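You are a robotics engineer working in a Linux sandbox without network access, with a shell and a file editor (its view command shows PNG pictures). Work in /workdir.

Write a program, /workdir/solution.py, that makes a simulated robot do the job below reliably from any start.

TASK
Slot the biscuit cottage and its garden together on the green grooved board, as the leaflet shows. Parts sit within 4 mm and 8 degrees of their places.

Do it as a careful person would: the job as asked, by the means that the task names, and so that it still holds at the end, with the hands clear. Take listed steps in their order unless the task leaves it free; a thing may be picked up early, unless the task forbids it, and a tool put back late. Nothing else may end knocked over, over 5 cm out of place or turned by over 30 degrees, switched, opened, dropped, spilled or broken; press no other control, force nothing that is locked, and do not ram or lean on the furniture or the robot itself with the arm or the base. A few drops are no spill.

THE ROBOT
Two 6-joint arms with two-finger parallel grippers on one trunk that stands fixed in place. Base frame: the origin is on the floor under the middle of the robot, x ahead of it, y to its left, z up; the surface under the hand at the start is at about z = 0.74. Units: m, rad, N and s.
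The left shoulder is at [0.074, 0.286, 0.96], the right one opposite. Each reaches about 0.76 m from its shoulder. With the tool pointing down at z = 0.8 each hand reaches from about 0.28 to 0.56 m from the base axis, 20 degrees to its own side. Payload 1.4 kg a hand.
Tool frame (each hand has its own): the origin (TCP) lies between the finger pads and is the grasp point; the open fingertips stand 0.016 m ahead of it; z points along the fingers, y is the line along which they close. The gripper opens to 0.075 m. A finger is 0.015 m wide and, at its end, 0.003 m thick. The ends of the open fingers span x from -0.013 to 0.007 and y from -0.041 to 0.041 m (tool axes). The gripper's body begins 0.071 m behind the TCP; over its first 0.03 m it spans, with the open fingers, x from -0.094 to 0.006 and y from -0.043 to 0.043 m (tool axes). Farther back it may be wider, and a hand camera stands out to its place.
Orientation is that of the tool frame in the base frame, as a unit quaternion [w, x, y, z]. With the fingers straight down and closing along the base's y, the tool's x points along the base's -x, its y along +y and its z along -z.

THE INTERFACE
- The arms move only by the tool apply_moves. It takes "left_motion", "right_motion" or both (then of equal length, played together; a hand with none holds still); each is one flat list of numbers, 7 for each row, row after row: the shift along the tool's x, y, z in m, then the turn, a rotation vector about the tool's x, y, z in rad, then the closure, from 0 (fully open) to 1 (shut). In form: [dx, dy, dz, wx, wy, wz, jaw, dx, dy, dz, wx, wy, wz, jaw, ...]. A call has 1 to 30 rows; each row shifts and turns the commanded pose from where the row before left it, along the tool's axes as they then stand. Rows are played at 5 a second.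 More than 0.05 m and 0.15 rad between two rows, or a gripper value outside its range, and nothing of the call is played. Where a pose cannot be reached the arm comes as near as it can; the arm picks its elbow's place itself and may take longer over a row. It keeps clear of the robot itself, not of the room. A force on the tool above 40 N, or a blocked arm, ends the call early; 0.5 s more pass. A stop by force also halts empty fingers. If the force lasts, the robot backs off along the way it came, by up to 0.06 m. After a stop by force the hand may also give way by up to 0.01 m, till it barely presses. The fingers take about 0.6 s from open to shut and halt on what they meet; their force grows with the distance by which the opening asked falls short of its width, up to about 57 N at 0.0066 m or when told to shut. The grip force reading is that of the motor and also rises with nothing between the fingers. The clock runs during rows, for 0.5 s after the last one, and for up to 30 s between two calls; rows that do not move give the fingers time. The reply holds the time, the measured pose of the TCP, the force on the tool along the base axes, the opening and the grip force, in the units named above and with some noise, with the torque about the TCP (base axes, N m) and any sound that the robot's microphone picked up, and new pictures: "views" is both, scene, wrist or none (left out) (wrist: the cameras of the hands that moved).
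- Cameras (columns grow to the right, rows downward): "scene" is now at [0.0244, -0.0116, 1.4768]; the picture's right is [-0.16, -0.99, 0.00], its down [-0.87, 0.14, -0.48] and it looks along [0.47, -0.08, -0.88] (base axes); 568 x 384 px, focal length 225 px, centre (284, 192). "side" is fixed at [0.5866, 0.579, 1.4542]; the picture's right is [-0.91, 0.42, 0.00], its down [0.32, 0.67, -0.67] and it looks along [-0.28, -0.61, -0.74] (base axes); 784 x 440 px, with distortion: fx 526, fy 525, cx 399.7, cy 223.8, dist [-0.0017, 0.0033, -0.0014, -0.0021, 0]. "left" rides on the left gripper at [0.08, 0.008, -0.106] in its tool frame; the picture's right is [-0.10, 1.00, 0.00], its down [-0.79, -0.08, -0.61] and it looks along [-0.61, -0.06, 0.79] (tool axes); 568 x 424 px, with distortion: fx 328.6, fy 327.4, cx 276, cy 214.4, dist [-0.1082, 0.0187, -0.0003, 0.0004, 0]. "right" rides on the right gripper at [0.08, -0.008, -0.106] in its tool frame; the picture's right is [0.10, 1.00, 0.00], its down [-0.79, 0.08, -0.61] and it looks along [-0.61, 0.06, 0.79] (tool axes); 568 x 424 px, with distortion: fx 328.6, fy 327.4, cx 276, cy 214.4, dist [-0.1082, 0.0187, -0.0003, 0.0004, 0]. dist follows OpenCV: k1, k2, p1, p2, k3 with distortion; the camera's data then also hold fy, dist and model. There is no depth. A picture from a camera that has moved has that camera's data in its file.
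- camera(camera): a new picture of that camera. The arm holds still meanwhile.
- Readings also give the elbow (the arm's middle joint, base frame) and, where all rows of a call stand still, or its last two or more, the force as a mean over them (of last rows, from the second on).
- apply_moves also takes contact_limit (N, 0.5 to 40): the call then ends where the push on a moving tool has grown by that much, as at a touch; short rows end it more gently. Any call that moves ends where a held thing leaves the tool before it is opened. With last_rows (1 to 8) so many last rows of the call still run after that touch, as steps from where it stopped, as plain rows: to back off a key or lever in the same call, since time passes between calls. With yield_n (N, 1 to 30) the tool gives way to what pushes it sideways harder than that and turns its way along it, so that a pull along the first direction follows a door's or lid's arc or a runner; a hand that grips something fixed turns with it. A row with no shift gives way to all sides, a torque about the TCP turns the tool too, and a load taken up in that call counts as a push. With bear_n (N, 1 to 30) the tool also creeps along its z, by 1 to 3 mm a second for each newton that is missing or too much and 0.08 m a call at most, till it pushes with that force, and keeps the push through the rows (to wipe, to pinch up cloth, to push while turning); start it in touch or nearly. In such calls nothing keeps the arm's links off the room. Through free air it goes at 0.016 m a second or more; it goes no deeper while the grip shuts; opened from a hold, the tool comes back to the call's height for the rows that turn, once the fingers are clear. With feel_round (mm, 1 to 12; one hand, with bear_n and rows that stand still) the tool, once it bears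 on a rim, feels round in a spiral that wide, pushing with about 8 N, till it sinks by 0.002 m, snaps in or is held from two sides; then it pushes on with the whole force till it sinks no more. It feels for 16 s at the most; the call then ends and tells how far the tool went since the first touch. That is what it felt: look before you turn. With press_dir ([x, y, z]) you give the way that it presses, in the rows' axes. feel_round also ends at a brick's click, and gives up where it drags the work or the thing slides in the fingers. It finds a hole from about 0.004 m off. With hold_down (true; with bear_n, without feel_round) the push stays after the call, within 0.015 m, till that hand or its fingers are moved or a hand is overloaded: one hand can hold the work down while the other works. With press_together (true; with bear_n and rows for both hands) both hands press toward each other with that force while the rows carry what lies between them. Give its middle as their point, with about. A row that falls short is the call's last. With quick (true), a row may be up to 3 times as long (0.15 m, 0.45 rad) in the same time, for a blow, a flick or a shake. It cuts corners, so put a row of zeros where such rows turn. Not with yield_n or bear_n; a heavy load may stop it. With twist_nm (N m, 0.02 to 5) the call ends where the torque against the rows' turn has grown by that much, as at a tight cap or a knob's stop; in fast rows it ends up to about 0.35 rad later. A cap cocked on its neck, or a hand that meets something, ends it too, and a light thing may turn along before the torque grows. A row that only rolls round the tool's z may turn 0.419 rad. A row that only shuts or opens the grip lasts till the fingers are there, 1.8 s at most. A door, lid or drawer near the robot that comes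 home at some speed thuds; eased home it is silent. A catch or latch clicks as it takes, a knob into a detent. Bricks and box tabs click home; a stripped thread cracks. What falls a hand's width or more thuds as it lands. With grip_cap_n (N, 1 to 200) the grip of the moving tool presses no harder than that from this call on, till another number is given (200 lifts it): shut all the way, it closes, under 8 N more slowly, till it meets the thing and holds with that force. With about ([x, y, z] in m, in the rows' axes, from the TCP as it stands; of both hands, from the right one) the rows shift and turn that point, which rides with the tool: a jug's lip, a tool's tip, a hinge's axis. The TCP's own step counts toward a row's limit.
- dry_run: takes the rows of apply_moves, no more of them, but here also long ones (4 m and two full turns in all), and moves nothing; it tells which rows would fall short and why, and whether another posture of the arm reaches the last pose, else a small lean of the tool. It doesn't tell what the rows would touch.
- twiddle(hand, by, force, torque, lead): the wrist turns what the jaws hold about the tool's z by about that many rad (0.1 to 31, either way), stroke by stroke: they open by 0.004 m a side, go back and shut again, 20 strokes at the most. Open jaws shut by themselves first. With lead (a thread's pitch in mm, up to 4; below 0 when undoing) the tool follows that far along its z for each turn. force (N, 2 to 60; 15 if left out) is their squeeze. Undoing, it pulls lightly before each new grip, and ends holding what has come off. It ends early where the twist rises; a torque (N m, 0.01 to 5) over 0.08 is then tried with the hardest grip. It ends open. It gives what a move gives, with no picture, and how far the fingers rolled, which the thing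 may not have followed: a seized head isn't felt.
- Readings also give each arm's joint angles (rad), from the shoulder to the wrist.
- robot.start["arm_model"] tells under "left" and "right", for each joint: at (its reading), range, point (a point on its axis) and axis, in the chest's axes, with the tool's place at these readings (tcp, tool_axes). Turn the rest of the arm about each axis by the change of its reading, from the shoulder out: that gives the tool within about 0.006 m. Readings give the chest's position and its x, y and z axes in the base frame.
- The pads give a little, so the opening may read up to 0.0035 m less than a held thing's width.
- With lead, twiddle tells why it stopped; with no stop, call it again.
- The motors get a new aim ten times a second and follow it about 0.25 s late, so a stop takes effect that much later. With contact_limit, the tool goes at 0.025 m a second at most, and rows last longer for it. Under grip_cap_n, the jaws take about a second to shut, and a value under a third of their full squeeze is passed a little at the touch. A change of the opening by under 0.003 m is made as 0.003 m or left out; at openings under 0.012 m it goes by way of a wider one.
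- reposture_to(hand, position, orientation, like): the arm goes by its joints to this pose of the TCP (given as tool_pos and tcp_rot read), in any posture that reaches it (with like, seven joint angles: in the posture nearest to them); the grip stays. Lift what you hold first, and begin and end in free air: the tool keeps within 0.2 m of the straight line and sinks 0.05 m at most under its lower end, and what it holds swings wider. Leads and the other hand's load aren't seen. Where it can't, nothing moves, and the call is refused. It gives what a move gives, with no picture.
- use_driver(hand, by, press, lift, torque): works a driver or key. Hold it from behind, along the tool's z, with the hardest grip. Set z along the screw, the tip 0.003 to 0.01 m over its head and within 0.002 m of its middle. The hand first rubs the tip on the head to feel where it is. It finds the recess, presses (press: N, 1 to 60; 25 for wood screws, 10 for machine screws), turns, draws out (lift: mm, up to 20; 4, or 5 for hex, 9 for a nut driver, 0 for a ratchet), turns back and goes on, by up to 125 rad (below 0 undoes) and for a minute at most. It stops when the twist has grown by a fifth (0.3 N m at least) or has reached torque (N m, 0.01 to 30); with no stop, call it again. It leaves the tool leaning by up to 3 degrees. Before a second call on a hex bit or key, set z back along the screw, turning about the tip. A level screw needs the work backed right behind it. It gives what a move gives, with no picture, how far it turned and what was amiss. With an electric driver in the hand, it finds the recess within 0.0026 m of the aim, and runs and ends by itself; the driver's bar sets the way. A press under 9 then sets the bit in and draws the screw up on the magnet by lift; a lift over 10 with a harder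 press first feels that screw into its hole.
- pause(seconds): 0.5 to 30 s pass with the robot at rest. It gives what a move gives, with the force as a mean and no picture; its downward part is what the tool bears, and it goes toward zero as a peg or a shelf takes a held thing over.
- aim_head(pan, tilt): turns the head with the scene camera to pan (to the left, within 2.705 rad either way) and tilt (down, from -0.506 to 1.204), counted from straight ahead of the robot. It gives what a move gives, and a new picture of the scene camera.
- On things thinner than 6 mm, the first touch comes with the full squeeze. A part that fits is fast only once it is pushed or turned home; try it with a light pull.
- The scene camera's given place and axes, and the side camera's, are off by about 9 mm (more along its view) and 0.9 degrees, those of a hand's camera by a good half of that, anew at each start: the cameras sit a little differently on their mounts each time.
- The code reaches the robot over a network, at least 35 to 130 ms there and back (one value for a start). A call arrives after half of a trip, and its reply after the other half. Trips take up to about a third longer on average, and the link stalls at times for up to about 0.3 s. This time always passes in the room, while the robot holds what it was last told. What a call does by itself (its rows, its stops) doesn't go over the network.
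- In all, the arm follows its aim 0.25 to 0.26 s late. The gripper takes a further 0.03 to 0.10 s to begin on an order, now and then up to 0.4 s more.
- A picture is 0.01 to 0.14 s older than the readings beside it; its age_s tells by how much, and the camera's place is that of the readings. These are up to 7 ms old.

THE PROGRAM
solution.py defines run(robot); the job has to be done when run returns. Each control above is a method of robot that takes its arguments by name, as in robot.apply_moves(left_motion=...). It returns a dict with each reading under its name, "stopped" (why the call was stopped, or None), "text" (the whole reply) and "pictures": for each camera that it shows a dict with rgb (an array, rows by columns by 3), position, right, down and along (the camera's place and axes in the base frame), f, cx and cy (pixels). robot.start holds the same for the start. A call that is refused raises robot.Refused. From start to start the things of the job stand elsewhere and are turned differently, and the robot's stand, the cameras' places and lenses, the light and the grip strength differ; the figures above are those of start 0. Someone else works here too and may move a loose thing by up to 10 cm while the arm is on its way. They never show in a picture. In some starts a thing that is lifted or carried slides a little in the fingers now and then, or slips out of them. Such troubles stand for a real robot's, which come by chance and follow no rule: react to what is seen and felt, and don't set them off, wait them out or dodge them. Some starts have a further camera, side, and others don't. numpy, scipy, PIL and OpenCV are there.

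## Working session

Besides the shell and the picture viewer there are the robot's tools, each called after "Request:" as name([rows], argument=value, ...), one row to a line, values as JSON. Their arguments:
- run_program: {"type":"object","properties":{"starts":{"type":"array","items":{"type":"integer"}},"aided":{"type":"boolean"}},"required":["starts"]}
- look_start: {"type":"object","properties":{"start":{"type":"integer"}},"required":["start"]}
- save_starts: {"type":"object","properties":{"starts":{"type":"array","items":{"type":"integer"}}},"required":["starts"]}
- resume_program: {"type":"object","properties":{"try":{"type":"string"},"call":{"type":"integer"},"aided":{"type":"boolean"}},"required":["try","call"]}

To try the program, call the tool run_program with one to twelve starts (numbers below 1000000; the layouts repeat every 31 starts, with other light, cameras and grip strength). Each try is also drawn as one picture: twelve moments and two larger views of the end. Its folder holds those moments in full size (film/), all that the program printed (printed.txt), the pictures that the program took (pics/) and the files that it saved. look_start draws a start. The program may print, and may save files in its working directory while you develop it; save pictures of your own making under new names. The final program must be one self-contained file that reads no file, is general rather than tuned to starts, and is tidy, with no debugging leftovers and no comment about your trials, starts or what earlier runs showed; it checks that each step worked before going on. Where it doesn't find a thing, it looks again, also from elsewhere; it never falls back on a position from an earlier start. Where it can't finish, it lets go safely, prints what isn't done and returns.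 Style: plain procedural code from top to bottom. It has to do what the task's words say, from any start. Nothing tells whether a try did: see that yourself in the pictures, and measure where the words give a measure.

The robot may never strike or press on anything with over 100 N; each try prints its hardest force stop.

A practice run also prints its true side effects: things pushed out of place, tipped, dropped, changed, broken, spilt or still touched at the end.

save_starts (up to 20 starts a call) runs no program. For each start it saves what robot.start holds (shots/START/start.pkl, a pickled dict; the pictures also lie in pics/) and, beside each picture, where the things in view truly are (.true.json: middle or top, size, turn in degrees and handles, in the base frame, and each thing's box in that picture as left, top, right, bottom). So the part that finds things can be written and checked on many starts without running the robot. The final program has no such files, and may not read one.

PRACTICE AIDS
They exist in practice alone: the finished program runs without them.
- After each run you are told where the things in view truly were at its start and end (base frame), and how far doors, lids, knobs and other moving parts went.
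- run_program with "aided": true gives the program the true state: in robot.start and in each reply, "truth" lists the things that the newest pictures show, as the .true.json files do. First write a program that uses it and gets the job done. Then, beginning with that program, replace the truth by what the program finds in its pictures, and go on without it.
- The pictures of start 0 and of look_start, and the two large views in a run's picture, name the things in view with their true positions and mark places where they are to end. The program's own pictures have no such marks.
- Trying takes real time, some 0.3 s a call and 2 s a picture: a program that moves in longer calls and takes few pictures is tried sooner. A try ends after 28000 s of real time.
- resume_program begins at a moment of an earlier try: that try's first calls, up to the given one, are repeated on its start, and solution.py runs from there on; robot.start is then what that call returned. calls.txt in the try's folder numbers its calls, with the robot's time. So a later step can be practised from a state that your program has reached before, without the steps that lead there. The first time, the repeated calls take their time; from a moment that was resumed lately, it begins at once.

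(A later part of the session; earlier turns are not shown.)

```bash
cd /workdir; cat src/e_vision.py src/f_world.py
```

```text
# ---------------------------------------------------------------- fitting shapes to pictures

LOG_AXES = np.array([[1 / 3, 1, 0.5], [1 / 3, -1, 0.5], [1 / 3, 0, -1]])


def tones(rgb):
    """Log brightness and two log colour ratios; a colour cast only adds to them."""
    return np.log(np.asarray(rgb, np.float32) + 8) @ LOG_AXES.astype(np.float32)


def camera_pose(picture):
    pose = shift(*picture["position"])
    pose[:3, :3] = Rotation.from_matrix(np.c_[picture["right"], picture["down"], picture["along"]]).as_matrix()
    return pose


def make_view(picture):
    rgb = cv2.GaussianBlur(picture["rgb"].astype(np.float32), (0, 0), 0.6)
    return {"pose": camera_pose(picture), "rgb": rgb, "tones": tones(rgb),
            "focal": np.array([picture["f"], picture.get("fy", picture["f"])]),
            "centre": np.array([picture["cx"], picture["cy"]]) - 0.5,
            "dist": np.array(picture.get("dist", np.zeros(5)), float)}


def project(view, points):
    """Pixels of these points; those behind the camera or far aside land outside the picture."""
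    local = carry(inv(view["pose"]), points)
    x, y = np.clip(local[:, :2] / np.maximum(local[:, 2:], 1e-6), -2, 2).T
    k1, k2, p1, p2, k3 = view["dist"]
    r2 = x * x + y * y
    gain = 1 + r2 * (k1 + r2 * (k2 + r2 * k3))
    bent = np.c_[x * gain + 2 * p1 * x * y + p2 * (r2 + 2 * x * x),
                 y * gain + 2 * p2 * x * y + p1 * (r2 + 2 * y * y)]
    return np.where(local[:, 2:] > 0.01, bent * view["focal"] + view["centre"], -1e4)


def rays_through(view, pixels):
    flat = (np.asarray(pixels, float) - view["centre"]) / view["focal"]
    flat = cv2.undistortPoints(flat.reshape(-1, 1, 2), np.eye(3), view["dist"])[:, 0]
    return unit(np.c_[flat, np.ones(len(flat))]) @ view["pose"][:3, :3].T


def in_picture(view, pixels, border):
    size = view["rgb"].shape[1::-1]
    return ((pixels > border) & (pixels < np.array(size) - 1 - border)).all(-1)


def sample(image, pixels):
    pixels = pixels.astype(np.float32)
    return cv2.remap(image, pixels[..., 0], pixels[..., 1], cv2.INTER_LINEAR, borderMode=cv2.BORDER_REPLICATE)


def visible_edges(view, movers, others, coarse=False):
    """Points on the movers' edges that the camera can see, with the change of tone across each."""
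    solids = [(body["pose"], solid) for body in movers for solid in body["solids"]]
    points = np.concatenate([carry(pose, solid["points"]) for pose, solid in solids])
    tangents, normals = (np.concatenate([solid[key] @ pose[:3, :3].T for pose, solid in solids])
                         for key in ("tangents", "normals"))
    eye, bodies = view["pose"][:3, 3], movers + others
    sight = unit(points - eye)
    tangents = tangents + np.cross(normals, sight)
    index = np.flatnonzero(in_picture(view, project(view, points), 3) & (np.abs((normals * sight).sum(1)) < 0.11))
    reach = np.linalg.norm(points[index] - eye, axis=1)
    index = index[cast(bodies, eye, sight[index])[0] > reach - 0.3 * MM]
    if len(index) == 0:
        return None
    points, tangents = points[index], tangents[index]
    pixels = project(view, points)
    run = project(view, points + tangents * MM) - pixels
    across = unit(run)[:, ::-1] * (1, -1)
    _, paint, normal, _ = cast(bodies, eye, rays_through(view, np.r_[pixels - 1.3 * across, pixels + 1.3 * across]))
    shade = 0.62 + 0.38 * normal[:, 2:]
    before, after = np.split(tones(RGB[paint] * np.maximum(shade, 0.45)), 2)
    step = after - before
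    slant = np.linalg.norm(np.cross(tangents, sight[index]), axis=1)
    contrast = np.linalg.norm(step[:, 1:], axis=1) - 0.08 if coarse else np.linalg.norm(step, axis=1)
    keep = (contrast > 0.12) & (slant > 0.12)
    if keep.sum() < 6:
        return None
    blur = np.hypot(1, 0.4 * MM * view["focal"][0] / np.linalg.norm(points - eye, axis=1))
    return {"points": points[keep], "across": across[keep], "step": step[keep], "blur": blur[keep],
            "weight": np.clip(np.linalg.norm(run[keep], axis=1) / 1.5, 0.15, 1)}


def edge_response(view, edges, pixels, coarse):
    """How well the picture shows each edge (first axis) at these pixels: about 1 for a clean match.

    A coarse search goes mostly by colour, which shadows and parallel creases do not imitate."""
    scale = np.array([0.15 if coarse else 0.67, 1, 1], np.float32)
    across = edges["across"][:, None] * (2.0 if coarse else 1.3)
    seen = (sample(view["tones"], pixels + across) - sample(view["tones"], pixels - across)) * scale
    step = edges["step"] * scale
    match = (seen * step[:, None]).sum(2) / np.maximum((step * step).sum(1), 0.03)[:, None]
    alike = (unit(seen) * unit(step)[:, None]).sum(2)
    return np.maximum(match, 0) * np.maximum(alike, 0) ** (4 if coarse else 2)


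def best_slide(view, edges, span):
    """The shift in the picture (pixels) under which most edges match."""
    edges = {key: value[::len(value) // 500 + 1] for key, value in edges.items()}
    line = np.arange(-span, span + 0.1, 1.5)
    slides = np.stack(np.meshgrid(line, line), -1).reshape(-1, 2)
    match = np.minimum(edge_response(view, edges, project(view, edges["points"])[:, None] + slides, True), 0.6)
    score = (edges["weight"] @ match).reshape(len(line), -1)
    score = cv2.GaussianBlur(score, (0, 0), 0.8).ravel() * (1 - 0.15 * (slides ** 2).sum(1) / span ** 2)
    return slides[score.argmax()]


def find_edges(view, edges, pixels, span):
    """The pixel of each edge in the picture, sought across it, and how clearly it shows."""
    offsets = np.arange(-span - 0.5, span + 0.6, 0.5)
    across = edges["across"][:, None]
    line = pixels[:, None] + offsets[:, None] * across
    match = edge_response(view, edges, line, span > 5) * in_picture(view, line, 2)
    peak = (match >= np.roll(match, 1, 1)) & (match >= np.roll(match, -1, 1))
    peak[:, [0, -1]] = False
    merit = peak * np.sqrt(np.minimum(match, 1.0)) * np.exp(-0.5 * (offsets / span) ** 2)
    rows, best = np.arange(len(line)), merit.argmax(1)
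    clear = np.clip((match[rows, best] * peak[rows, best] - 0.12) / 0.35, 0, 1)
    near = np.arange(-1.5, 1.6, 0.25)
    line = line[rows, best][:, None] + near[:, None] * across
    slope = sample(view["rgb"], line + 0.6 * across) - sample(view["rgb"], line - 0.6 * across)
    slope = np.maximum((slope * unit(slope[:, 4:9].sum(1))[:, None]).sum(2), 0)
    top = np.maximum(slope - 0.7 * slope.max(1, keepdims=True), 0) + 1e-9
    return (line * top[..., None]).sum(1) / top.sum(1)[:, None], clear


def pixel_rates(view, points, across, frame):
    """How far each edge point moves across its edge (pixels) as its body moves in this frame."""
    pixels = project(view, points)
    pull = np.stack([((project(view, points + d) - pixels) * across).sum(1) for d in np.eye(3) * 1e-5], 1) / 1e-5
    return np.c_[pull, np.cross(points - frame[:3, 3], pull)] @ np.kron(np.eye(2), frame[:3, :3])


def fit(view, movers, others, frame, prior):
    """The small motion, in frame, that brings the movers onto the picture.

    prior is the covariance of that motion. Returns it with the covariance that is left, the share
    of the edges that then match and their number; None where the movers are out of sight."""
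    edges = visible_edges(view, movers, others)
    if edges is None:
        return None
    rates = pixel_rates(view, edges["points"], edges["across"], frame)
    doubt = 3 * np.sqrt(np.percentile(((rates @ prior) * rates).sum(1), 80))
    spans = [span for span in (30, 20, 12, 8, 4) if span < 1.5 * doubt] + [3, 2.5]
    stiffness, six = np.linalg.inv(prior), np.zeros(6)
    for span in [None] * int(doubt > 10) + spans:
        motion = frame @ from_six(six) @ inv(frame)
        moved = [dict(body, pose=motion @ body["pose"]) for body in movers]
        edges = visible_edges(view, moved, others, span is None or span > 5) or visible_edges(view, moved, others)
        if edges is None:
            return None
        pixels = project(view, edges["points"])
        if span is None:
            found, clear, width = pixels + best_slide(view, edges, min(doubt, 48)), np.full(len(pixels), 0.1), 50
        else:
            (found, clear), width = find_edges(view, edges, pixels, span), np.maximum(span / 2, edges["blur"])
        home = carry(inv(motion), edges["points"])
        for _ in range(4):
            points = carry(frame @ from_six(six) @ inv(frame), home)
            miss = ((found - project(view, points)) * edges["across"]).sum(1)
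            rates = pixel_rates(view, points, edges["across"], frame @ from_six(six))
            weight = edges["weight"] * clear / (edges["blur"] * (1 + (miss / width) ** 2)) ** 2
            normal = rates.T @ (rates * weight[:, None]) + stiffness
            six = six + np.linalg.solve(normal, rates.T @ (weight * miss) - stiffness @ six)
    share = edges["weight"] @ ((np.abs(miss) < 1.05 * edges["blur"]) * (clear > 0.2)) / edges["weight"].sum()
    return {"six": six, "cov": np.linalg.inv(normal), "share": share, "count": edges["weight"].sum()}


# ---------------------------------------------------------------- what is where (a Kalman filter)
# Each thing (shoulders and cameras too) has a pose in its parent's frame and six unknowns: the error
# of that pose. Each arm has twelve more: the lasting errors of its joint readings, and their play.

def spread(x, y, z, roll, pitch, yaw):
    """A covariance from uncertainties in mm and degrees."""
    return np.diag(np.square([x * MM, y * MM, z * MM, roll * DEG, pitch * DEG, yaw * DEG]))


def on_table(shift_mm, turn_deg):
    return spread(shift_mm, shift_mm, 0.01, 0.01, 0.01, turn_deg)


JOINT_ERROR, JOINT_PLAY, TOOL_ERROR = 0.045, 0.0025, 4 * MM
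SHOULDER_ERROR = spread(15, 15, 15, 1e-4, 1e-4, 1e-4)
MOUNT_ERROR = spread(3, 4, 6, 0.35, 0.35, 0.35)
HEAD_ERROR = spread(8, 8, 10, 0.7, 0.7, 0.7)
FIT_ERROR = spread(0.15, 0.15, 0.15, 0.07, 0.07, 0.07)
EDGE_ON_ERROR = spread(3, 0, 3, 0, 3, 0)
SIZE_ERROR = 0.003
GROOVE_PLAY = spread(0.8, 0.4, 0.15, 0.5, 0.15, 0.4)
GOOD_SHARE, CLEARLY_BETTER = 0.45, 1.28
ENOUGH = (0.7, 0.5, 0.0)


def reset_unknowns(world, name, cov):
    if name not in world["slots"]:
        world["slots"][name] = slice(len(world["cov"]), len(world["cov"]) + 6)
        world["cov"] = np.pad(world["cov"], (0, 6))
    slot = world["slots"][name]
    world["cov"][slot, :] = world["cov"][:, slot] = 0
    world["cov"][slot, slot] = cov


def put(world, name, kind, parent, local, cov):
    world["things"][name] = {"kind": kind, "parent": parent, "local": local}
    reset_unknowns(world, name, cov)


def loosen(world, name, cov):
    slot = world["slots"][name]
    world["cov"][slot, slot] += cov


def read_pose(reading, hand):
    w, x, y, z = reading[hand + "_tcp_rot"]
    pose = shift(*reading[hand + "_tool_pos"])
    pose[:3, :3] = Rotation.from_quat([x, y, z, w]).as_matrix()
    return pose


def joint_bias(world, hand):
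    return world["bias"][hand + " error"] + world["bias"][hand + " play"]


def shoulder_of(world, hand):
    return world["things"][hand + " shoulder"]["local"]


def true_joints(world, hand):
    return world["joints"][hand] + joint_bias(world, hand)


def take_reading(world, reading):
    """Notes where the arms are; a joint that has moved has taken up its play anew."""
    world["reading"] = reading
    for hand in HANDS:
        joints = joints_for(SHOULDER[hand], read_pose(reading, hand))
        kept = np.exp(-np.abs(joints - world["joints"].get(hand, joints)) / 0.02)
        world["joints"][hand] = joints
        slot = world["slots"][hand + " play"]
        world["bias"][hand + " play"] *= kept
        world["cov"][slot, :] *= kept[:, None]
        world["cov"][:, slot] *= kept
        world["cov"][slot, slot] += np.diag((1 - kept ** 2) * JOINT_PLAY ** 2)


def new_world(robot):
    """The arms as they read at the start: their joints may be well off, but the tools lie near where they read."""
    world = {"robot": robot, "things": {}, "slots": {}, "cov": np.zeros((0, 0)), "bias": {}, "joints": {},
             "aim": {}, "jaw": {}, "lens": {}, "random": np.random.default_rng(0), "failed": [], "drawn": np.zeros(3),
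             "corners": np.array([(0.45, -0.33, TABLE_Z), (0.45, 0.2, TABLE_Z)]), "wall": -1.0, "leaflet": -1.0}
    for hand in HANDS:
        for name, sigma in ((hand + " error", JOINT_ERROR), (hand + " play", JOINT_PLAY)):
            world["bias"][name] = np.zeros(6)
            reset_unknowns(world, name, np.eye(6) * sigma ** 2)
        put(world, hand + " shoulder", None, None, SHOULDER[hand], SHOULDER_ERROR)
        world["aim"][hand], world["jaw"][hand] = read_pose(robot.start, hand), 0.0
        picture = robot.start["pictures"].get(hand) or robot.camera(camera=hand)["pictures"][hand]
        world["lens"][hand] = make_view(picture)
        put(world, hand + " camera", None, hand, inv(world["aim"][hand]) @ camera_pose(picture), MOUNT_ERROR)
    take_reading(world, robot.start)
    for hand in HANDS:
        rates = rates_of(world, hand, pose_of(world, hand))[:3]
        both = world["cov"] @ rates.T
        world["cov"] -= both @ np.linalg.solve(rates @ both + np.eye(3) * TOOL_ERROR ** 2, both.T)
    return world


def pose_of(world, name):
    if name is None:
        return np.eye(4)
    if name in HANDS:
        return links_at(shoulder_of(world, name), true_joints(world, name))[-1]
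    thing = world["things"][name]
    return pose_of(world, thing["parent"]) @ thing["local"]


def rates_of(world, name, frame):
    """How a thing moves, in this frame, with each of the filter's unknowns."""
    rates = np.zeros((6, len(world["cov"])))
    while name in world["things"]:
        rates[:, world["slots"][name]] = adjoint(inv(frame) @ pose_of(world, name))
        name = world["things"][name]["parent"]
    if name in HANDS:
        links = links_at(shoulder_of(world, name), true_joints(world, name))
        rates[:, world["slots"][name + " shoulder"]] = adjoint(inv(frame) @ shoulder_of(world, name))
        screws = np.transpose([adjoint(inv(frame) @ link)[:, 3 + axis] for link, axis in zip(links, JOINT_AXES)])
        rates[:, world["slots"][name + " error"]] = rates[:, world["slots"][name + " play"]] = screws
    return rates


def children(world, parent):
    return [name for name, thing in world["things"].items() if thing["parent"] == parent and thing["kind"]]


def bodies_of(world, names):
    return [{"pose": pose_of(world, name), "solids": SHAPES[world["things"][name]["kind"]]} for name in names]


def all_but(world, names):
    return [name for name, thing in world["things"].items() if thing["kind"] and name not in names]


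def arm_now(world, hand):
    return arm_bodies(shoulder_of(world, hand), true_joints(world, hand), world["reading"][hand + "_grip_width"] + MM)


def occluders(world, camera, names):
    """Everything but these things that may stand in the camera's way."""
    bodies = bodies_of(world, all_but(world, names))
    for hand in HANDS:
        bodies += arm_now(world, hand)[:3 if camera == hand + " camera" else None]
    return bodies


def own_axes(world, name, cov):
    """A covariance in a thing's own axes, from one given at the tool that holds it, or else in the room's axes."""
    parent, pose = world["things"][name]["parent"], pose_of(world, name)
    turned = adjoint(inv(pose) @ (pose_of(world, parent) if parent in HANDS else shift(*pose[:3, 3])))
    return turned @ cov @ turned.T


def showing(world, name):
    """What a thing is known by: itself and what stands on it, but a white rack on the white mat by its parts alone."""
    return [name] * (name not in RACK_GROOVES) + children(world, name) or [name]


def track(world, view, name, slacks=()):
    """Matches a thing to the picture and, if it fits, learns from that.

    Each slack is a way in which the thing may have been displaced; one is taken only if it fits far
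    better, and none for a biscuit seen edge on. Returns the share of edges that match, or None where
    the thing is out of sight."""
    view["pose"], frame, group = pose_of(world, view["camera"]), pose_of(world, name), showing(world, name)
    movers, others = bodies_of(world, group), occluders(world, view["camera"], group)
    rates = rates_of(world, name, frame) - rates_of(world, view["camera"], frame)
    sight = carry(inv(frame), view["pose"][:3, 3])
    known = rates @ world["cov"] @ rates.T + FIT_ERROR
    known[:3, :3] += np.outer(sight, sight) * SIZE_ERROR ** 2
    if world["things"][name]["kind"] in HALF_OUTLINES and abs(unit(sight)[1]) < 0.3:
        known, slacks = known + EDGE_ON_ERROR, ()
    best = None
    for slack, enough in zip([np.zeros((6, 6))] + [own_axes(world, name, slack) for slack in slacks], ENOUGH):
        result = fit(view, movers, others, frame, known + slack)
        if result and (best is None or result["share"] > CLEARLY_BETTER * best["share"]):
            best = dict(result, slack=slack)
        if best and best["share"] > enough:
            break
    if best is None or best["count"] < 12:
        return None
    if best["share"] >= GOOD_SHARE:
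        loosen(world, name, best["slack"])
        prior = known + best["slack"]
        gain = world["cov"] @ rates.T @ np.linalg.inv(prior)
        world["cov"] -= gain @ (prior - best["cov"]) @ gain.T
        change = gain @ best["six"]
        for key, slot in world["slots"].items():
            if key in world["bias"]:
                world["bias"][key] += change[slot]
            elif key in world["things"]:
                world["things"][key]["local"] = world["things"][key]["local"] @ from_six(change[slot])
    return best["share"]


def put_rack(world, rack, pose, cov):
    put(world, rack, rack, None, pose, cov)
    for number, (kind, x, y, heading) in enumerate(RACK_GROOVES[rack]):
        put(world, f"{kind} {number + 1}", kind, rack, spot(x, y, RACK_TOP, heading), GROOVE_PLAY)
```

```bash
cd /workdir; cat src/g_plan.py src/h_move.py
```

```text
# ---------------------------------------------------------------- keeping clear

ARM_PADS = np.concatenate([np.full(len(solid["skin"]), solid["pad"])
                           for body in arm_bodies(np.eye(4), np.zeros(6), 0) for solid in body["solids"]])
HAND_POINTS = len(skin_of(arm_bodies(np.eye(4), np.zeros(6), 0)[:4]))
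UP = np.array([0.0, 0.0, 1.0])
FAR, ROBOT_FRONT = 0.04, 0.115


def other(hand):
    return HANDS[1 - HANDS.index(hand)]


def mark_room(world):
    """Boxes to keep out of: the table, the robot's plate and mast, the wall, and what may stand left of and behind the kit."""
    points = np.r_[world["corners"], skin_of(bodies_of(world, PLATES))]
    points = points[points[:, 2] > TABLE_Z / 2]
    world["corners"] = np.array([points.min(0), points.max(0)])
    back, left = world["corners"][1, :2] + (0.015, 0.04)
    world["room"] = np.array(
        [[(-1, -1, 0), (2, 1, TABLE_Z - 0.008)], [(-1, -0.45, 0.797), (0.168, 0.45, 0.854)],
         [(-1, -0.05, 0), (0.01, 0.05, 2)], [(-1, -2, 0), (2, world["wall"] - 2 * MM, 2)],
         [(0.15, left, 0), (2, 1, TABLE_Z + 0.02)], [(pose_of(world, "house rack")[0, 3] - 0.09, left + 0.025, 0), (2, 1, 0.9)]]
        + [[(back + 0.4 * height, world["leaflet"], 0), (2, 1, TABLE_Z + height + 0.06)] for height in np.arange(0, 0.25, 0.03)])


def is_free(world, point):
    """Whether the table at this point lies outside the boxes to keep out of."""
    point = np.r_[point[:2], TABLE_Z + 0.01]
    return not ((world["room"][:, 0] < point) & (point < world["room"][:, 1])).all(1).any()


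def surroundings(world, without, arms=()):
    """What a hand has to keep clear of: the room, all things but those named, and these bodies of the other arm."""
    return {"things": cKDTree(skin_of(bodies_of(world, all_but(world, without))), balanced_tree=False),
            "room": world["room"], "arm": cKDTree(skin_of(arms) if arms else [(9, 9, 9)])}


def gap(around, points, pads):
    """The least distance of these padded points from the surroundings, up to FAR."""
    low, high, least = points.min(0) - FAR, points.max(0) + FAR, FAR
    for tree, margin in ((around["things"], 0.0), (around["arm"], 0.02)):
        limit = least + margin + pads
        near = ((points > tree.mins - limit[:, None]) & (points < tree.maxes + limit[:, None])).all(1)
        if near.any():
            away = tree.query(points[near], eps=0.1, distance_upper_bound=limit[near].max())[0]
            least = min(least, (away - pads[near]).min() - margin)
    for box in around["room"][((around["room"][:, 0] < high) & (around["room"][:, 1] > low)).all(1)]:
        outside = points - np.clip(points, *box)
        least = min(least, np.sqrt(np.einsum("ij,ij->i", outside, outside).min()))
    return least


def arm_gap(around, shoulder, joints, opening, held=np.zeros((0, 3)), every=1):
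    """The room round the arm and round these points that its tool holds."""
    arm = arm_bodies(shoulder, joints, opening)
    skin = skin_of(arm)
    return min(skin[:HAND_POINTS, 0].min() - ROBOT_FRONT,
               gap(around, np.r_[skin[::every], carry(arm[2]["pose"], held)], np.r_[ARM_PADS[::every], np.zeros(len(held))]))


def strain(world, hand, tool):
    """The cost of a tool pose near the arm's limits; infinite beyond them."""
    joints = joints_for(shoulder_of(world, hand), tool) - joint_bias(world, hand)
    spare = leeway(joints)
    return 6 * max(0.0, 0.16 - spare) + 2 * max(0.0, 1.0 - joints[2]) if spare > 0.04 else np.inf


# ---------------------------------------------------------------- choosing a grip

# Where the fingers may close on two edges of a biscuit: the frame of the touch, the width (mm) and the cost.
# A wall is held between its slots, a gable between its peg and the lower side of a tab.
EDGE_GRIPS = {kind: [(shift(z=z * MM), width, cost) for z, width, cost in grips] for kind, grips in {
    "wall": [(57, 60.8, 0.5)], "cleft tree": [(58, 43, 0), (36, 58, 0.1)], "pointed tree": [(58, 43, 0), (36, 58, 0.2)],
    "toadstool": [(25, 44, 0)], "frog": [(38, 42, 0)], "gate": [(27, 44, 0), (33, 44, 0.3)],
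    "fence": [(25, 68, 0), (31, 68, 0.3)]}.items()}
EDGE_GRIPS["gable"] = [(shift(z=100 * MM) @ turn(y=side * SLOPE) @ spot(side * 18.5, 0, 10.5, 0), 62, 0) for side in (-1, 1)]
# x and z (mm) of spots where they may pinch its faces, and the cost: the gripper cannot shut softly on so thin a thing.
FACE_GRIPS = {
    "wall": [(0, 50, 1.0), (18, 50, 1.1), (47, 48, 1.6)], "gable": [(0, 86, 1.0), (22, 76, 1.2), (45, 55, 1.7)],
    "cleft tree": [(11, 58, 1.0), (19, 42, 1.2)], "pointed tree": [(17, 47, 1.2), (22, 32, 1.4)],
    "toadstool": [(0, 39, 1.0)], "frog": [(0, 42, 1.0)], "gate": [(0, 37, 1.0)], "fence": [(0, 30, 1.0), (17, 30, 1.2)],
}
# How far above its place (mm) a part first meets what takes it.
ENTRY = {"gable": 60, "pointed tree": 72, "roof": 13, "gumdrop": 10}
HOVER = 9 * MM
DETOUR = 1.5


def grip_at(tool, width, cost, spare=40, askew=0.0):
    """A grip: the tool's pose in the part's frame, the width held, the room for a finger, how far off level it closes."""
    return {"tool": tool, "width": width * MM, "cost": cost, "spare": spare * MM, "askew": askew}


def grips_for(kind):
    """The ways to hold a part. A gumdrop by the wall or far away can only be pinched askew, to fetch it."""
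    grips = []
    for lean in np.arange(-70, 71, 7) * DEG:
        tool, cost, dip = turn(y=lean) @ DOWN, 0.8 * lean ** 2, abs(np.sin(lean))
        for touch, width, extra in EDGE_GRIPS.get(kind, []):
            grips.append(grip_at(touch @ spot(0, 0, 3 * dip * (kind == "gable"), 90) @ tool @ shift(z=-6 * MM),
                                 width, cost + extra, 2.4 if kind == "wall" else 40))
        for x, z, extra in FACE_GRIPS.get(kind, []):
            grips += [grip_at(spot(side * x, 0, z, 0) @ tool, 8, cost + extra) for side in (-1, 1)[not x:]]
        if kind == "roof" and abs(lean) < 50 * DEG:
            grips += [grip_at(spot(x, 0, 0.5 + 6.5 * dip, 0) @ tool @ shift(z=-FINGERTIP), 58, 2 * cost + abs(x) / 40)
                      for x in (-14, 0, 14)]
        if kind == "gumdrop" and -57 * DEG < lean < 36 * DEG:
            grips.append(grip_at(shift(z=9.5 * MM) @ tool @ shift(z=(7 - 4 * dip) * MM - FINGERTIP), 24, cost, 6))
            for askew in np.array([-17, -9, 9, 17]) * DEG:
                height = 18.5 * abs(np.sin(askew)) + (4 - dip) * np.cos(lean) + 6.5 * dip
                grips.append(grip_at(shift(z=height * MM) @ turn(x=askew) @ tool @ shift(z=(4 - dip) * MM - FINGERTIP),
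                                     24, cost + 14 * askew ** 2, 3.5, askew))
    part, palm = cKDTree(SKINS[kind]), skin_of([{"pose": np.eye(4), "solids": PALM + HAND_CAMERA}])
    return [grip for grip in grips if part.query(carry(grip["tool"], palm))[0].min() > 10 * MM]


GRIPS = {kind: grips_for(kind) for kind in ORDER}


def likenesses(kind):
    """The turns that leave a part looking the same."""
    count = 24 if kind == "gumdrop" else 2
    return [turn(z=2 * np.pi * i / count) for i in range(count)]


def opening_for(grip, spare):
    """The fingers' opening with this much to spare on either side, as far as there is room for it."""
    return min(grip["width"] + 2 * min(spare, grip["spare"]), FULL_OPENING)


def way_out(pose):
    """The direction in which a part leaves the seat that it has in this pose."""
    return pose[:3, 2] if pose[2, 2] > 0.7 else UP


def seat_at(parent, local, entry, cost=0.0, tilt=np.eye(4), name=None):
    """A seat that a part meets entry above it; it is let go there, displaced by tilt."""
    return {"parent": parent, "local": local, "entry": entry, "cost": cost, "tilt": tilt, "name": name}


def seats_for(kind, place):
    """Where the hand needs it, a roof is hooked over its tabs too flat, or a foot set in its groove askew."""
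    if kind == "roof":
        hinge = shift(y=29 * MM)
        tilts = [(8 * angle, hinge @ turn(x=-angle) @ inv(hinge)) for angle in np.array([0, 5, 9, 13, 17]) * DEG]
    else:
        angles = (0,) if kind in ENTRY else (0, -4, 4, -7, 7)
        tilts = [(abs(angle) / 4, shift(z=abs(angle) * MM / 4) @ turn(x=angle * DEG)) for angle in angles]
    return [seat_at("board", place, ENTRY.get(kind, RAIL) * MM, cost, tilt) for cost, tilt in tilts]


def stations(world, hand, grip, kind, seats):
    """Each way in which the hand reaches one of these seats with this grip, cheapest first."""
    found = []
    for seat in seats:
        pose = pose_of(world, seat["parent"]) @ seat["local"]
        for likeness in () if grip["askew"] and seat["parent"] else likenesses(kind):
            low = pose @ seat["tilt"] @ likeness @ grip["tool"]
            high = shift(*way_out(pose) * (seat["entry"] + HOVER)) @ low
            cost = strain(world, hand, low)
            cost = max(cost, strain(world, hand, high)) if np.isfinite(cost) else cost
            if np.isfinite(cost):
                found.append(dict(seat, likeness=likeness, tools=(low, high), cost=cost + seat["cost"]))
    return sorted(found, key=lambda station: station["cost"])


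def best_station(around, shoulder, found, opening, budget):
    """The cheapest of these stations once the room round the hand is counted in."""
    best = None
    for station in found:
        if station["cost"] >= budget:
            break
        room = min(arm_gap(around[station["name"]], shoulder, joints_for(shoulder, tool), opening)
                   for tool in station["tools"])
        cost = station["cost"] + (max(0.0, 8 * MM - room) / (5 * MM)) ** 2
        if room > 1.5 * MM and cost < budget:
            best, budget = dict(station, cost=cost), cost
    return best


def plan_move(world, kind, sources, targets):
    """The best hand and grip for taking a part from one of the sources to one of the targets; None if there is none."""
    options = []
    for hand in HANDS:
        for grip in GRIPS[kind]:
            picks = stations(world, hand, grip, kind, sources)
            places = picks and stations(world, hand, grip, kind, targets)
            if places:
                grip = dict(grip, cost=grip["cost"] + sum(
                    failed["hand"] == hand and np.trace(inv(failed["grip"]["tool"]) @ grip["tool"]) > 3.9
                    for failed in world["failed"]))
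                options.append((grip["cost"] + picks[0]["cost"] + places[0]["cost"], hand, grip, picks, places))
    around = {seat["name"]: surroundings(world, [seat["name"]]) for seat in sources}
    best = {"cost": np.inf}
    for least, hand, grip, picks, places in sorted(options, key=lambda option: option[0]):
        if least >= best["cost"]:
            break
        budget, shoulder = best["cost"] - grip["cost"], shoulder_of(world, hand)
        pick = best_station(around, shoulder, picks, opening_for(grip, 8 * MM), budget - places[0]["cost"])
        place = pick and best_station({**around, None: around[pick["name"]]}, shoulder, places,
                                      opening_for(grip, 4 * MM), budget - pick["cost"])
        if place:
            best = {"cost": grip["cost"] + pick["cost"] + place["cost"], "hand": hand, "grip": grip,
                    "pick": pick, "place": place, "targets": targets}
    return best if "hand" in best else None


def resting_seats(world, kind, names):
    """Where a part may wait for a second grip: in a free groove or, a flat one, on a free spot of the table."""
    if kind in GROOVE_LENGTH:
        seats = [seat_at(parent, spot(x, y, top, heading), RAIL * MM)
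                 for parent, top, grooves in [("board", LAWN_TOP, BOARD_GROOVES),
                                              *((rack, RACK_TOP, RACK_GROOVES[rack]) for rack in RACK_GROOVES)]
                 for owner, x, y, heading in grooves if GROOVE_LENGTH[owner] > GROOVE_LENGTH[kind] - 4]
    else:
        seats = [seat_at(None, shift(x, y, TABLE_Z) @ turn(z=heading * DEG), 0.0)
                 for x in (0.26, 0.32, 0.38) for y in np.arange(-0.24, 0.25, 0.04)
                 for heading in ((0, 45, 90, 135) if kind == "roof" else (0,))]
    around = surroundings(world, [])
    skin = SKINS[kind][SKINS[kind][:, 2] > (RAIL + 8) * MM] if kind in GROOVE_LENGTH else SKINS[kind]
    return [seat for seat in seats
            if around["things"].query(carry(pose_of(world, seat["parent"]) @ seat["local"], skin))[0].min() > 7 * MM]


def seats_of(world, names):
    return [seat_at(world["things"][name]["parent"], world["things"][name]["local"], RAIL * MM, name=name) for name in names]


def plan_route(world, kind, names, place):
    """The next move toward filling this place with one of these parts: straight there, or to a resting seat."""
    sources = seats_of(world, names)
    best = plan_move(world, kind, sources, seats_for(kind, place))
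    if best is None or best["cost"] > 2 * DETOUR:
        rests = []
        for seat in resting_seats(world, kind, names):
            onward = plan_move(world, kind, [seat], seats_for(kind, place))
            if onward:
                rests.append(dict(seat, cost=onward["cost"] + DETOUR))
        first = plan_move(world, kind, sources, rests)
        if first and (best is None or first["cost"] < best["cost"]):
            best = first
    return best
# ---------------------------------------------------------------- moving

PARK = {hand: joints_for(SHOULDER[hand], shift(0.33, y, 1.15) @ turn(y=-1.0) @ DOWN)
        for hand, y in zip(HANDS, (0.33, -0.31))}
LEVERS = np.array([0.5, 0.5, 0.45, 0.3, 0.22, 0.13])
MOST_LEAD = 14 * MM


def as_read(world, hand, joints):
    """The pose that the tool reads when the joints truly stand at these angles."""
    return links_at(SHOULDER[hand], joints - joint_bias(world, hand))[-1]


def lead_of(world, hand):
    """How far the commanded pose lies from where the tool has come to rest, in the tool's axes."""
    return to_six(inv(read_pose(world["reading"], hand)) @ world["aim"][hand])


def slackness(world, hand):
    """How many times farther than usual the tool trails its command, now that the arm is stretched so far."""
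    return max(1.0, (np.linalg.norm((pose_of(world, hand) - SHOULDER[hand])[:2, 3]) / 0.46) ** 2)


def between(start, end, step):
    six = to_six(inv(start) @ end)
    count = int(np.ceil(max(np.linalg.norm(six[:3]) / step, np.linalg.norm(six[3:]) / min(0.145, 5 * step), 1)))
    return [start @ from_six(six * (i + 1) / count) for i in range(count)]


def play(world, hand, aims, step=0.03, **options):
    """Leads the commanded pose through these aims and lets the arm come to rest; False where it was cut short."""
    poses = [world["aim"][hand]]
    for aim in aims:
        poses += between(poses[-1], aim, step)
    rows = [[*to_six(inv(a) @ b), world["jaw"][hand]] for a, b in zip(poses, poses[1:] + poses[-1:])]
    for first in range(0, len(rows), 30):
        reply = world["robot"].apply_moves(**{hand + "_motion": np.ravel(rows[first:first + 30]).tolist()}, **options)
        take_reading(world, reply)
        if reply["stopped"] or "out of reach" in reply["text"]:
            world["aim"][hand] = read_pose(reply, hand)
            return False
    world["aim"][hand] = poses[-1]
    return True


def set_opening(world, hand, opening):
    world["jaw"][hand] = float(np.clip(1 - opening / FULL_OPENING, 0, 1))


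def shortened(vector, most):
    return vector * min(1, most / (np.linalg.norm(vector) + 1e-9))


def glide(world, hand, goal, step=6 * MM):
    """Goes straight to this tool pose, keeping the lead that the joints' friction needs but no more."""
    lead, axes = lead_of(world, hand), read_pose(world["reading"], hand)[:3, :3]
    ahead, slack = axes @ lead[:3], slackness(world, hand)
    ahead = np.r_[shortened(ahead[:2], 4.5 * MM * np.sqrt(slack)), shortened(ahead[2:], 7 * MM * slack)]
    lead = np.r_[ahead @ axes, shortened(lead[3:], 1.5 * DEG)]
    joints = np.clip(joints_for(shoulder_of(world, hand), goal) - joint_bias(world, hand), JOINT_LOW, JOINT_HIGH)
    return play(world, hand, [links_at(SHOULDER[hand], joints)[-1] @ from_six(lead)], step)


def reach(world, hand, goal, tolerance, tries=4):
    """Glides to this tool pose until the readings agree; False if it is held up.

    The tolerance is one length, or three in the tool's axes."""
    for _ in range(tries):
        miss = to_six(inv(goal) @ pose_of(world, hand))
        if (np.abs(miss[:3]) < tolerance).all() and np.abs(miss[3:]).max() < 1.5 * DEG:
            break
        if not glide(world, hand, goal) or np.linalg.norm(lead_of(world, hand)[:3]) > MOST_LEAD * slackness(world, hand):
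            return False
    return True


def relax(world, hand):
    """Takes the push off the tool."""
    play(world, hand, [read_pose(world["reading"], hand)])


def sway(world, hand, first, second):
    """Leads the tool twice round the ellipse with these half axes, while its push stays."""
    points = [np.sin(angle) * first + np.cos(angle) * second for angle in np.arange(25) * np.pi / 6]
    return play(world, hand, [shift(*point) @ world["aim"][hand] for point in points] + [world["aim"][hand]])


def lifted(shoulder, joints, height):
    """The joints with the tool raised by this much, and drawn in as far as the reach demands."""
    tool = links_at(shoulder, joints)[-1]
    inward = unit((shoulder - tool)[:3, 3] * (1, 1, 0))
    for back in np.arange(0, 0.17, 0.02) if height else ():
        joints = joints_for(shoulder, shift(*(UP * height + inward * back)) @ tool)
        joints = np.clip(joints, JOINT_LOW + 0.12, JOINT_HIGH - 0.12)
        if joints[2] > 0.65:
            break
    return joints


def joint_line(start, end, step):
    count = int(np.ceil(np.linalg.norm((end - start) * LEVERS) / step + 1e-6))
    return [start + (end - start) * (i + 1) / count for i in range(count)]


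def room_along(world, around, hand, start, end, opening, floor):
    """The least room round the arm and what it holds on this line of joints; it stops looking below floor."""
    held = carry(inv(pose_of(world, hand)), np.r_[np.zeros((0, 3)), *(
        skin_of(bodies_of(world, [name]))[::4] for name in children(world, hand))])
    room, line = FAR, joint_line(start, end, 0.022)
    for joints in line[::4] + line[2::4] + line[1::2]:
        room = min(room, arm_gap(around, shoulder_of(world, hand), joints, opening, held, 2))
        if room <= floor:
            break
    return room


def find_path(world, hand, goal, opening, arms):
    """Up, across and down again, no higher than it takes: the corners in joints, and the room they leave."""
    around, shoulder, ends = surroundings(world, children(world, hand), arms), shoulder_of(world, hand), []
    for joints in (true_joints(world, hand), goal):
        floor = min(room_along(world, around, hand, joints, joints, opening, -1), 8 * MM) - 3 * MM
        vias = {height: lifted(shoulder, joints, height) for height in (0, 0.025, 0.05, 0.085, 0.12, 0.17)}
        ends.append([])
        for height, via in vias.items():
            if room_along(world, around, hand, ends[-1][-1][1] if ends[-1] else via, via, opening, floor) <= floor:
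                break
            ends[-1].append((height, via))
    paths = [(a + b, [first, last]) for a, first in ends[0] for b, last in ends[1]]
    paths += [(1 + a + b, [first, PARK[hand], last]) for a, first in ends[0][-2:] for b, last in ends[1][-2:]]
    first, last = (end[-1][1] for end in ends)
    for mix in world["random"].random((16, 7)):
        paths.append((2, [first, lifted(shoulder, first + (last - first) * mix[:6], 0.01 + 0.2 * mix[6]), last]))
    best, most = None, 0.0
    for effort, vias in sorted(paths, key=lambda path: path[0]):
        if most > (28 if effort < 2 else 14) * MM:
            break
        room = FAR
        for a, b in zip(vias, vias[1:]):
            room = min(room, room_along(world, around, hand, a, b, opening, most + 2 * MM)) if room > most + 2 * MM else 0
        if room > most + 2 * MM:
            best, most = vias + [goal], room
    return best, most


def travel(world, hand, goal, opening=None):
    """Takes the arm through free air to these joint angles; an empty other hand makes way if need be."""
    width = max(opening or 0, world["reading"][hand + "_grip_width"])
    path, room = find_path(world, hand, goal, width, arm_now(world, other(hand)))
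    apart = cKDTree(skin_of(arm_now(world, other(hand)))).query(skin_of(arm_bodies(shoulder_of(world, hand), goal, width)))
    crowded = (room < 20 * MM or apart[0].min() < 60 * MM) and goal is not PARK[hand]
    if crowded and not children(world, other(hand)) and not parked(world, other(hand)):
        park(world, other(hand))
        path, room = find_path(world, hand, goal, width, arm_now(world, other(hand)))
    if room < 5 * MM:
        return False
    if opening is not None:
        set_opening(world, hand, opening)
    line = [true_joints(world, hand)]
    for corner, step in zip(path, (0.025, *[0.05] * (len(path) - 2), 0.02)):
        if np.abs(corner - line[-1]).max() > 1e-3:
            line += joint_line(line[-1], corner, step) + [corner]
    return play(world, hand, [as_read(world, hand, joints) for joints in line[1:]], 0.048)


def parked(world, hand):
    return np.abs(true_joints(world, hand) - PARK[hand]).max() < 0.15


def park(world, hand):
    """Draws an arm back. There it touches nothing, so a long lead means that the command has drifted."""
    arrived = parked(world, hand) or travel(world, hand, PARK[hand])
    if arrived and np.linalg.norm(lead_of(world, hand)[:3]) > 9 * MM:
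        world["aim"][hand] = read_pose(world["reading"], hand)
    return arrived
```

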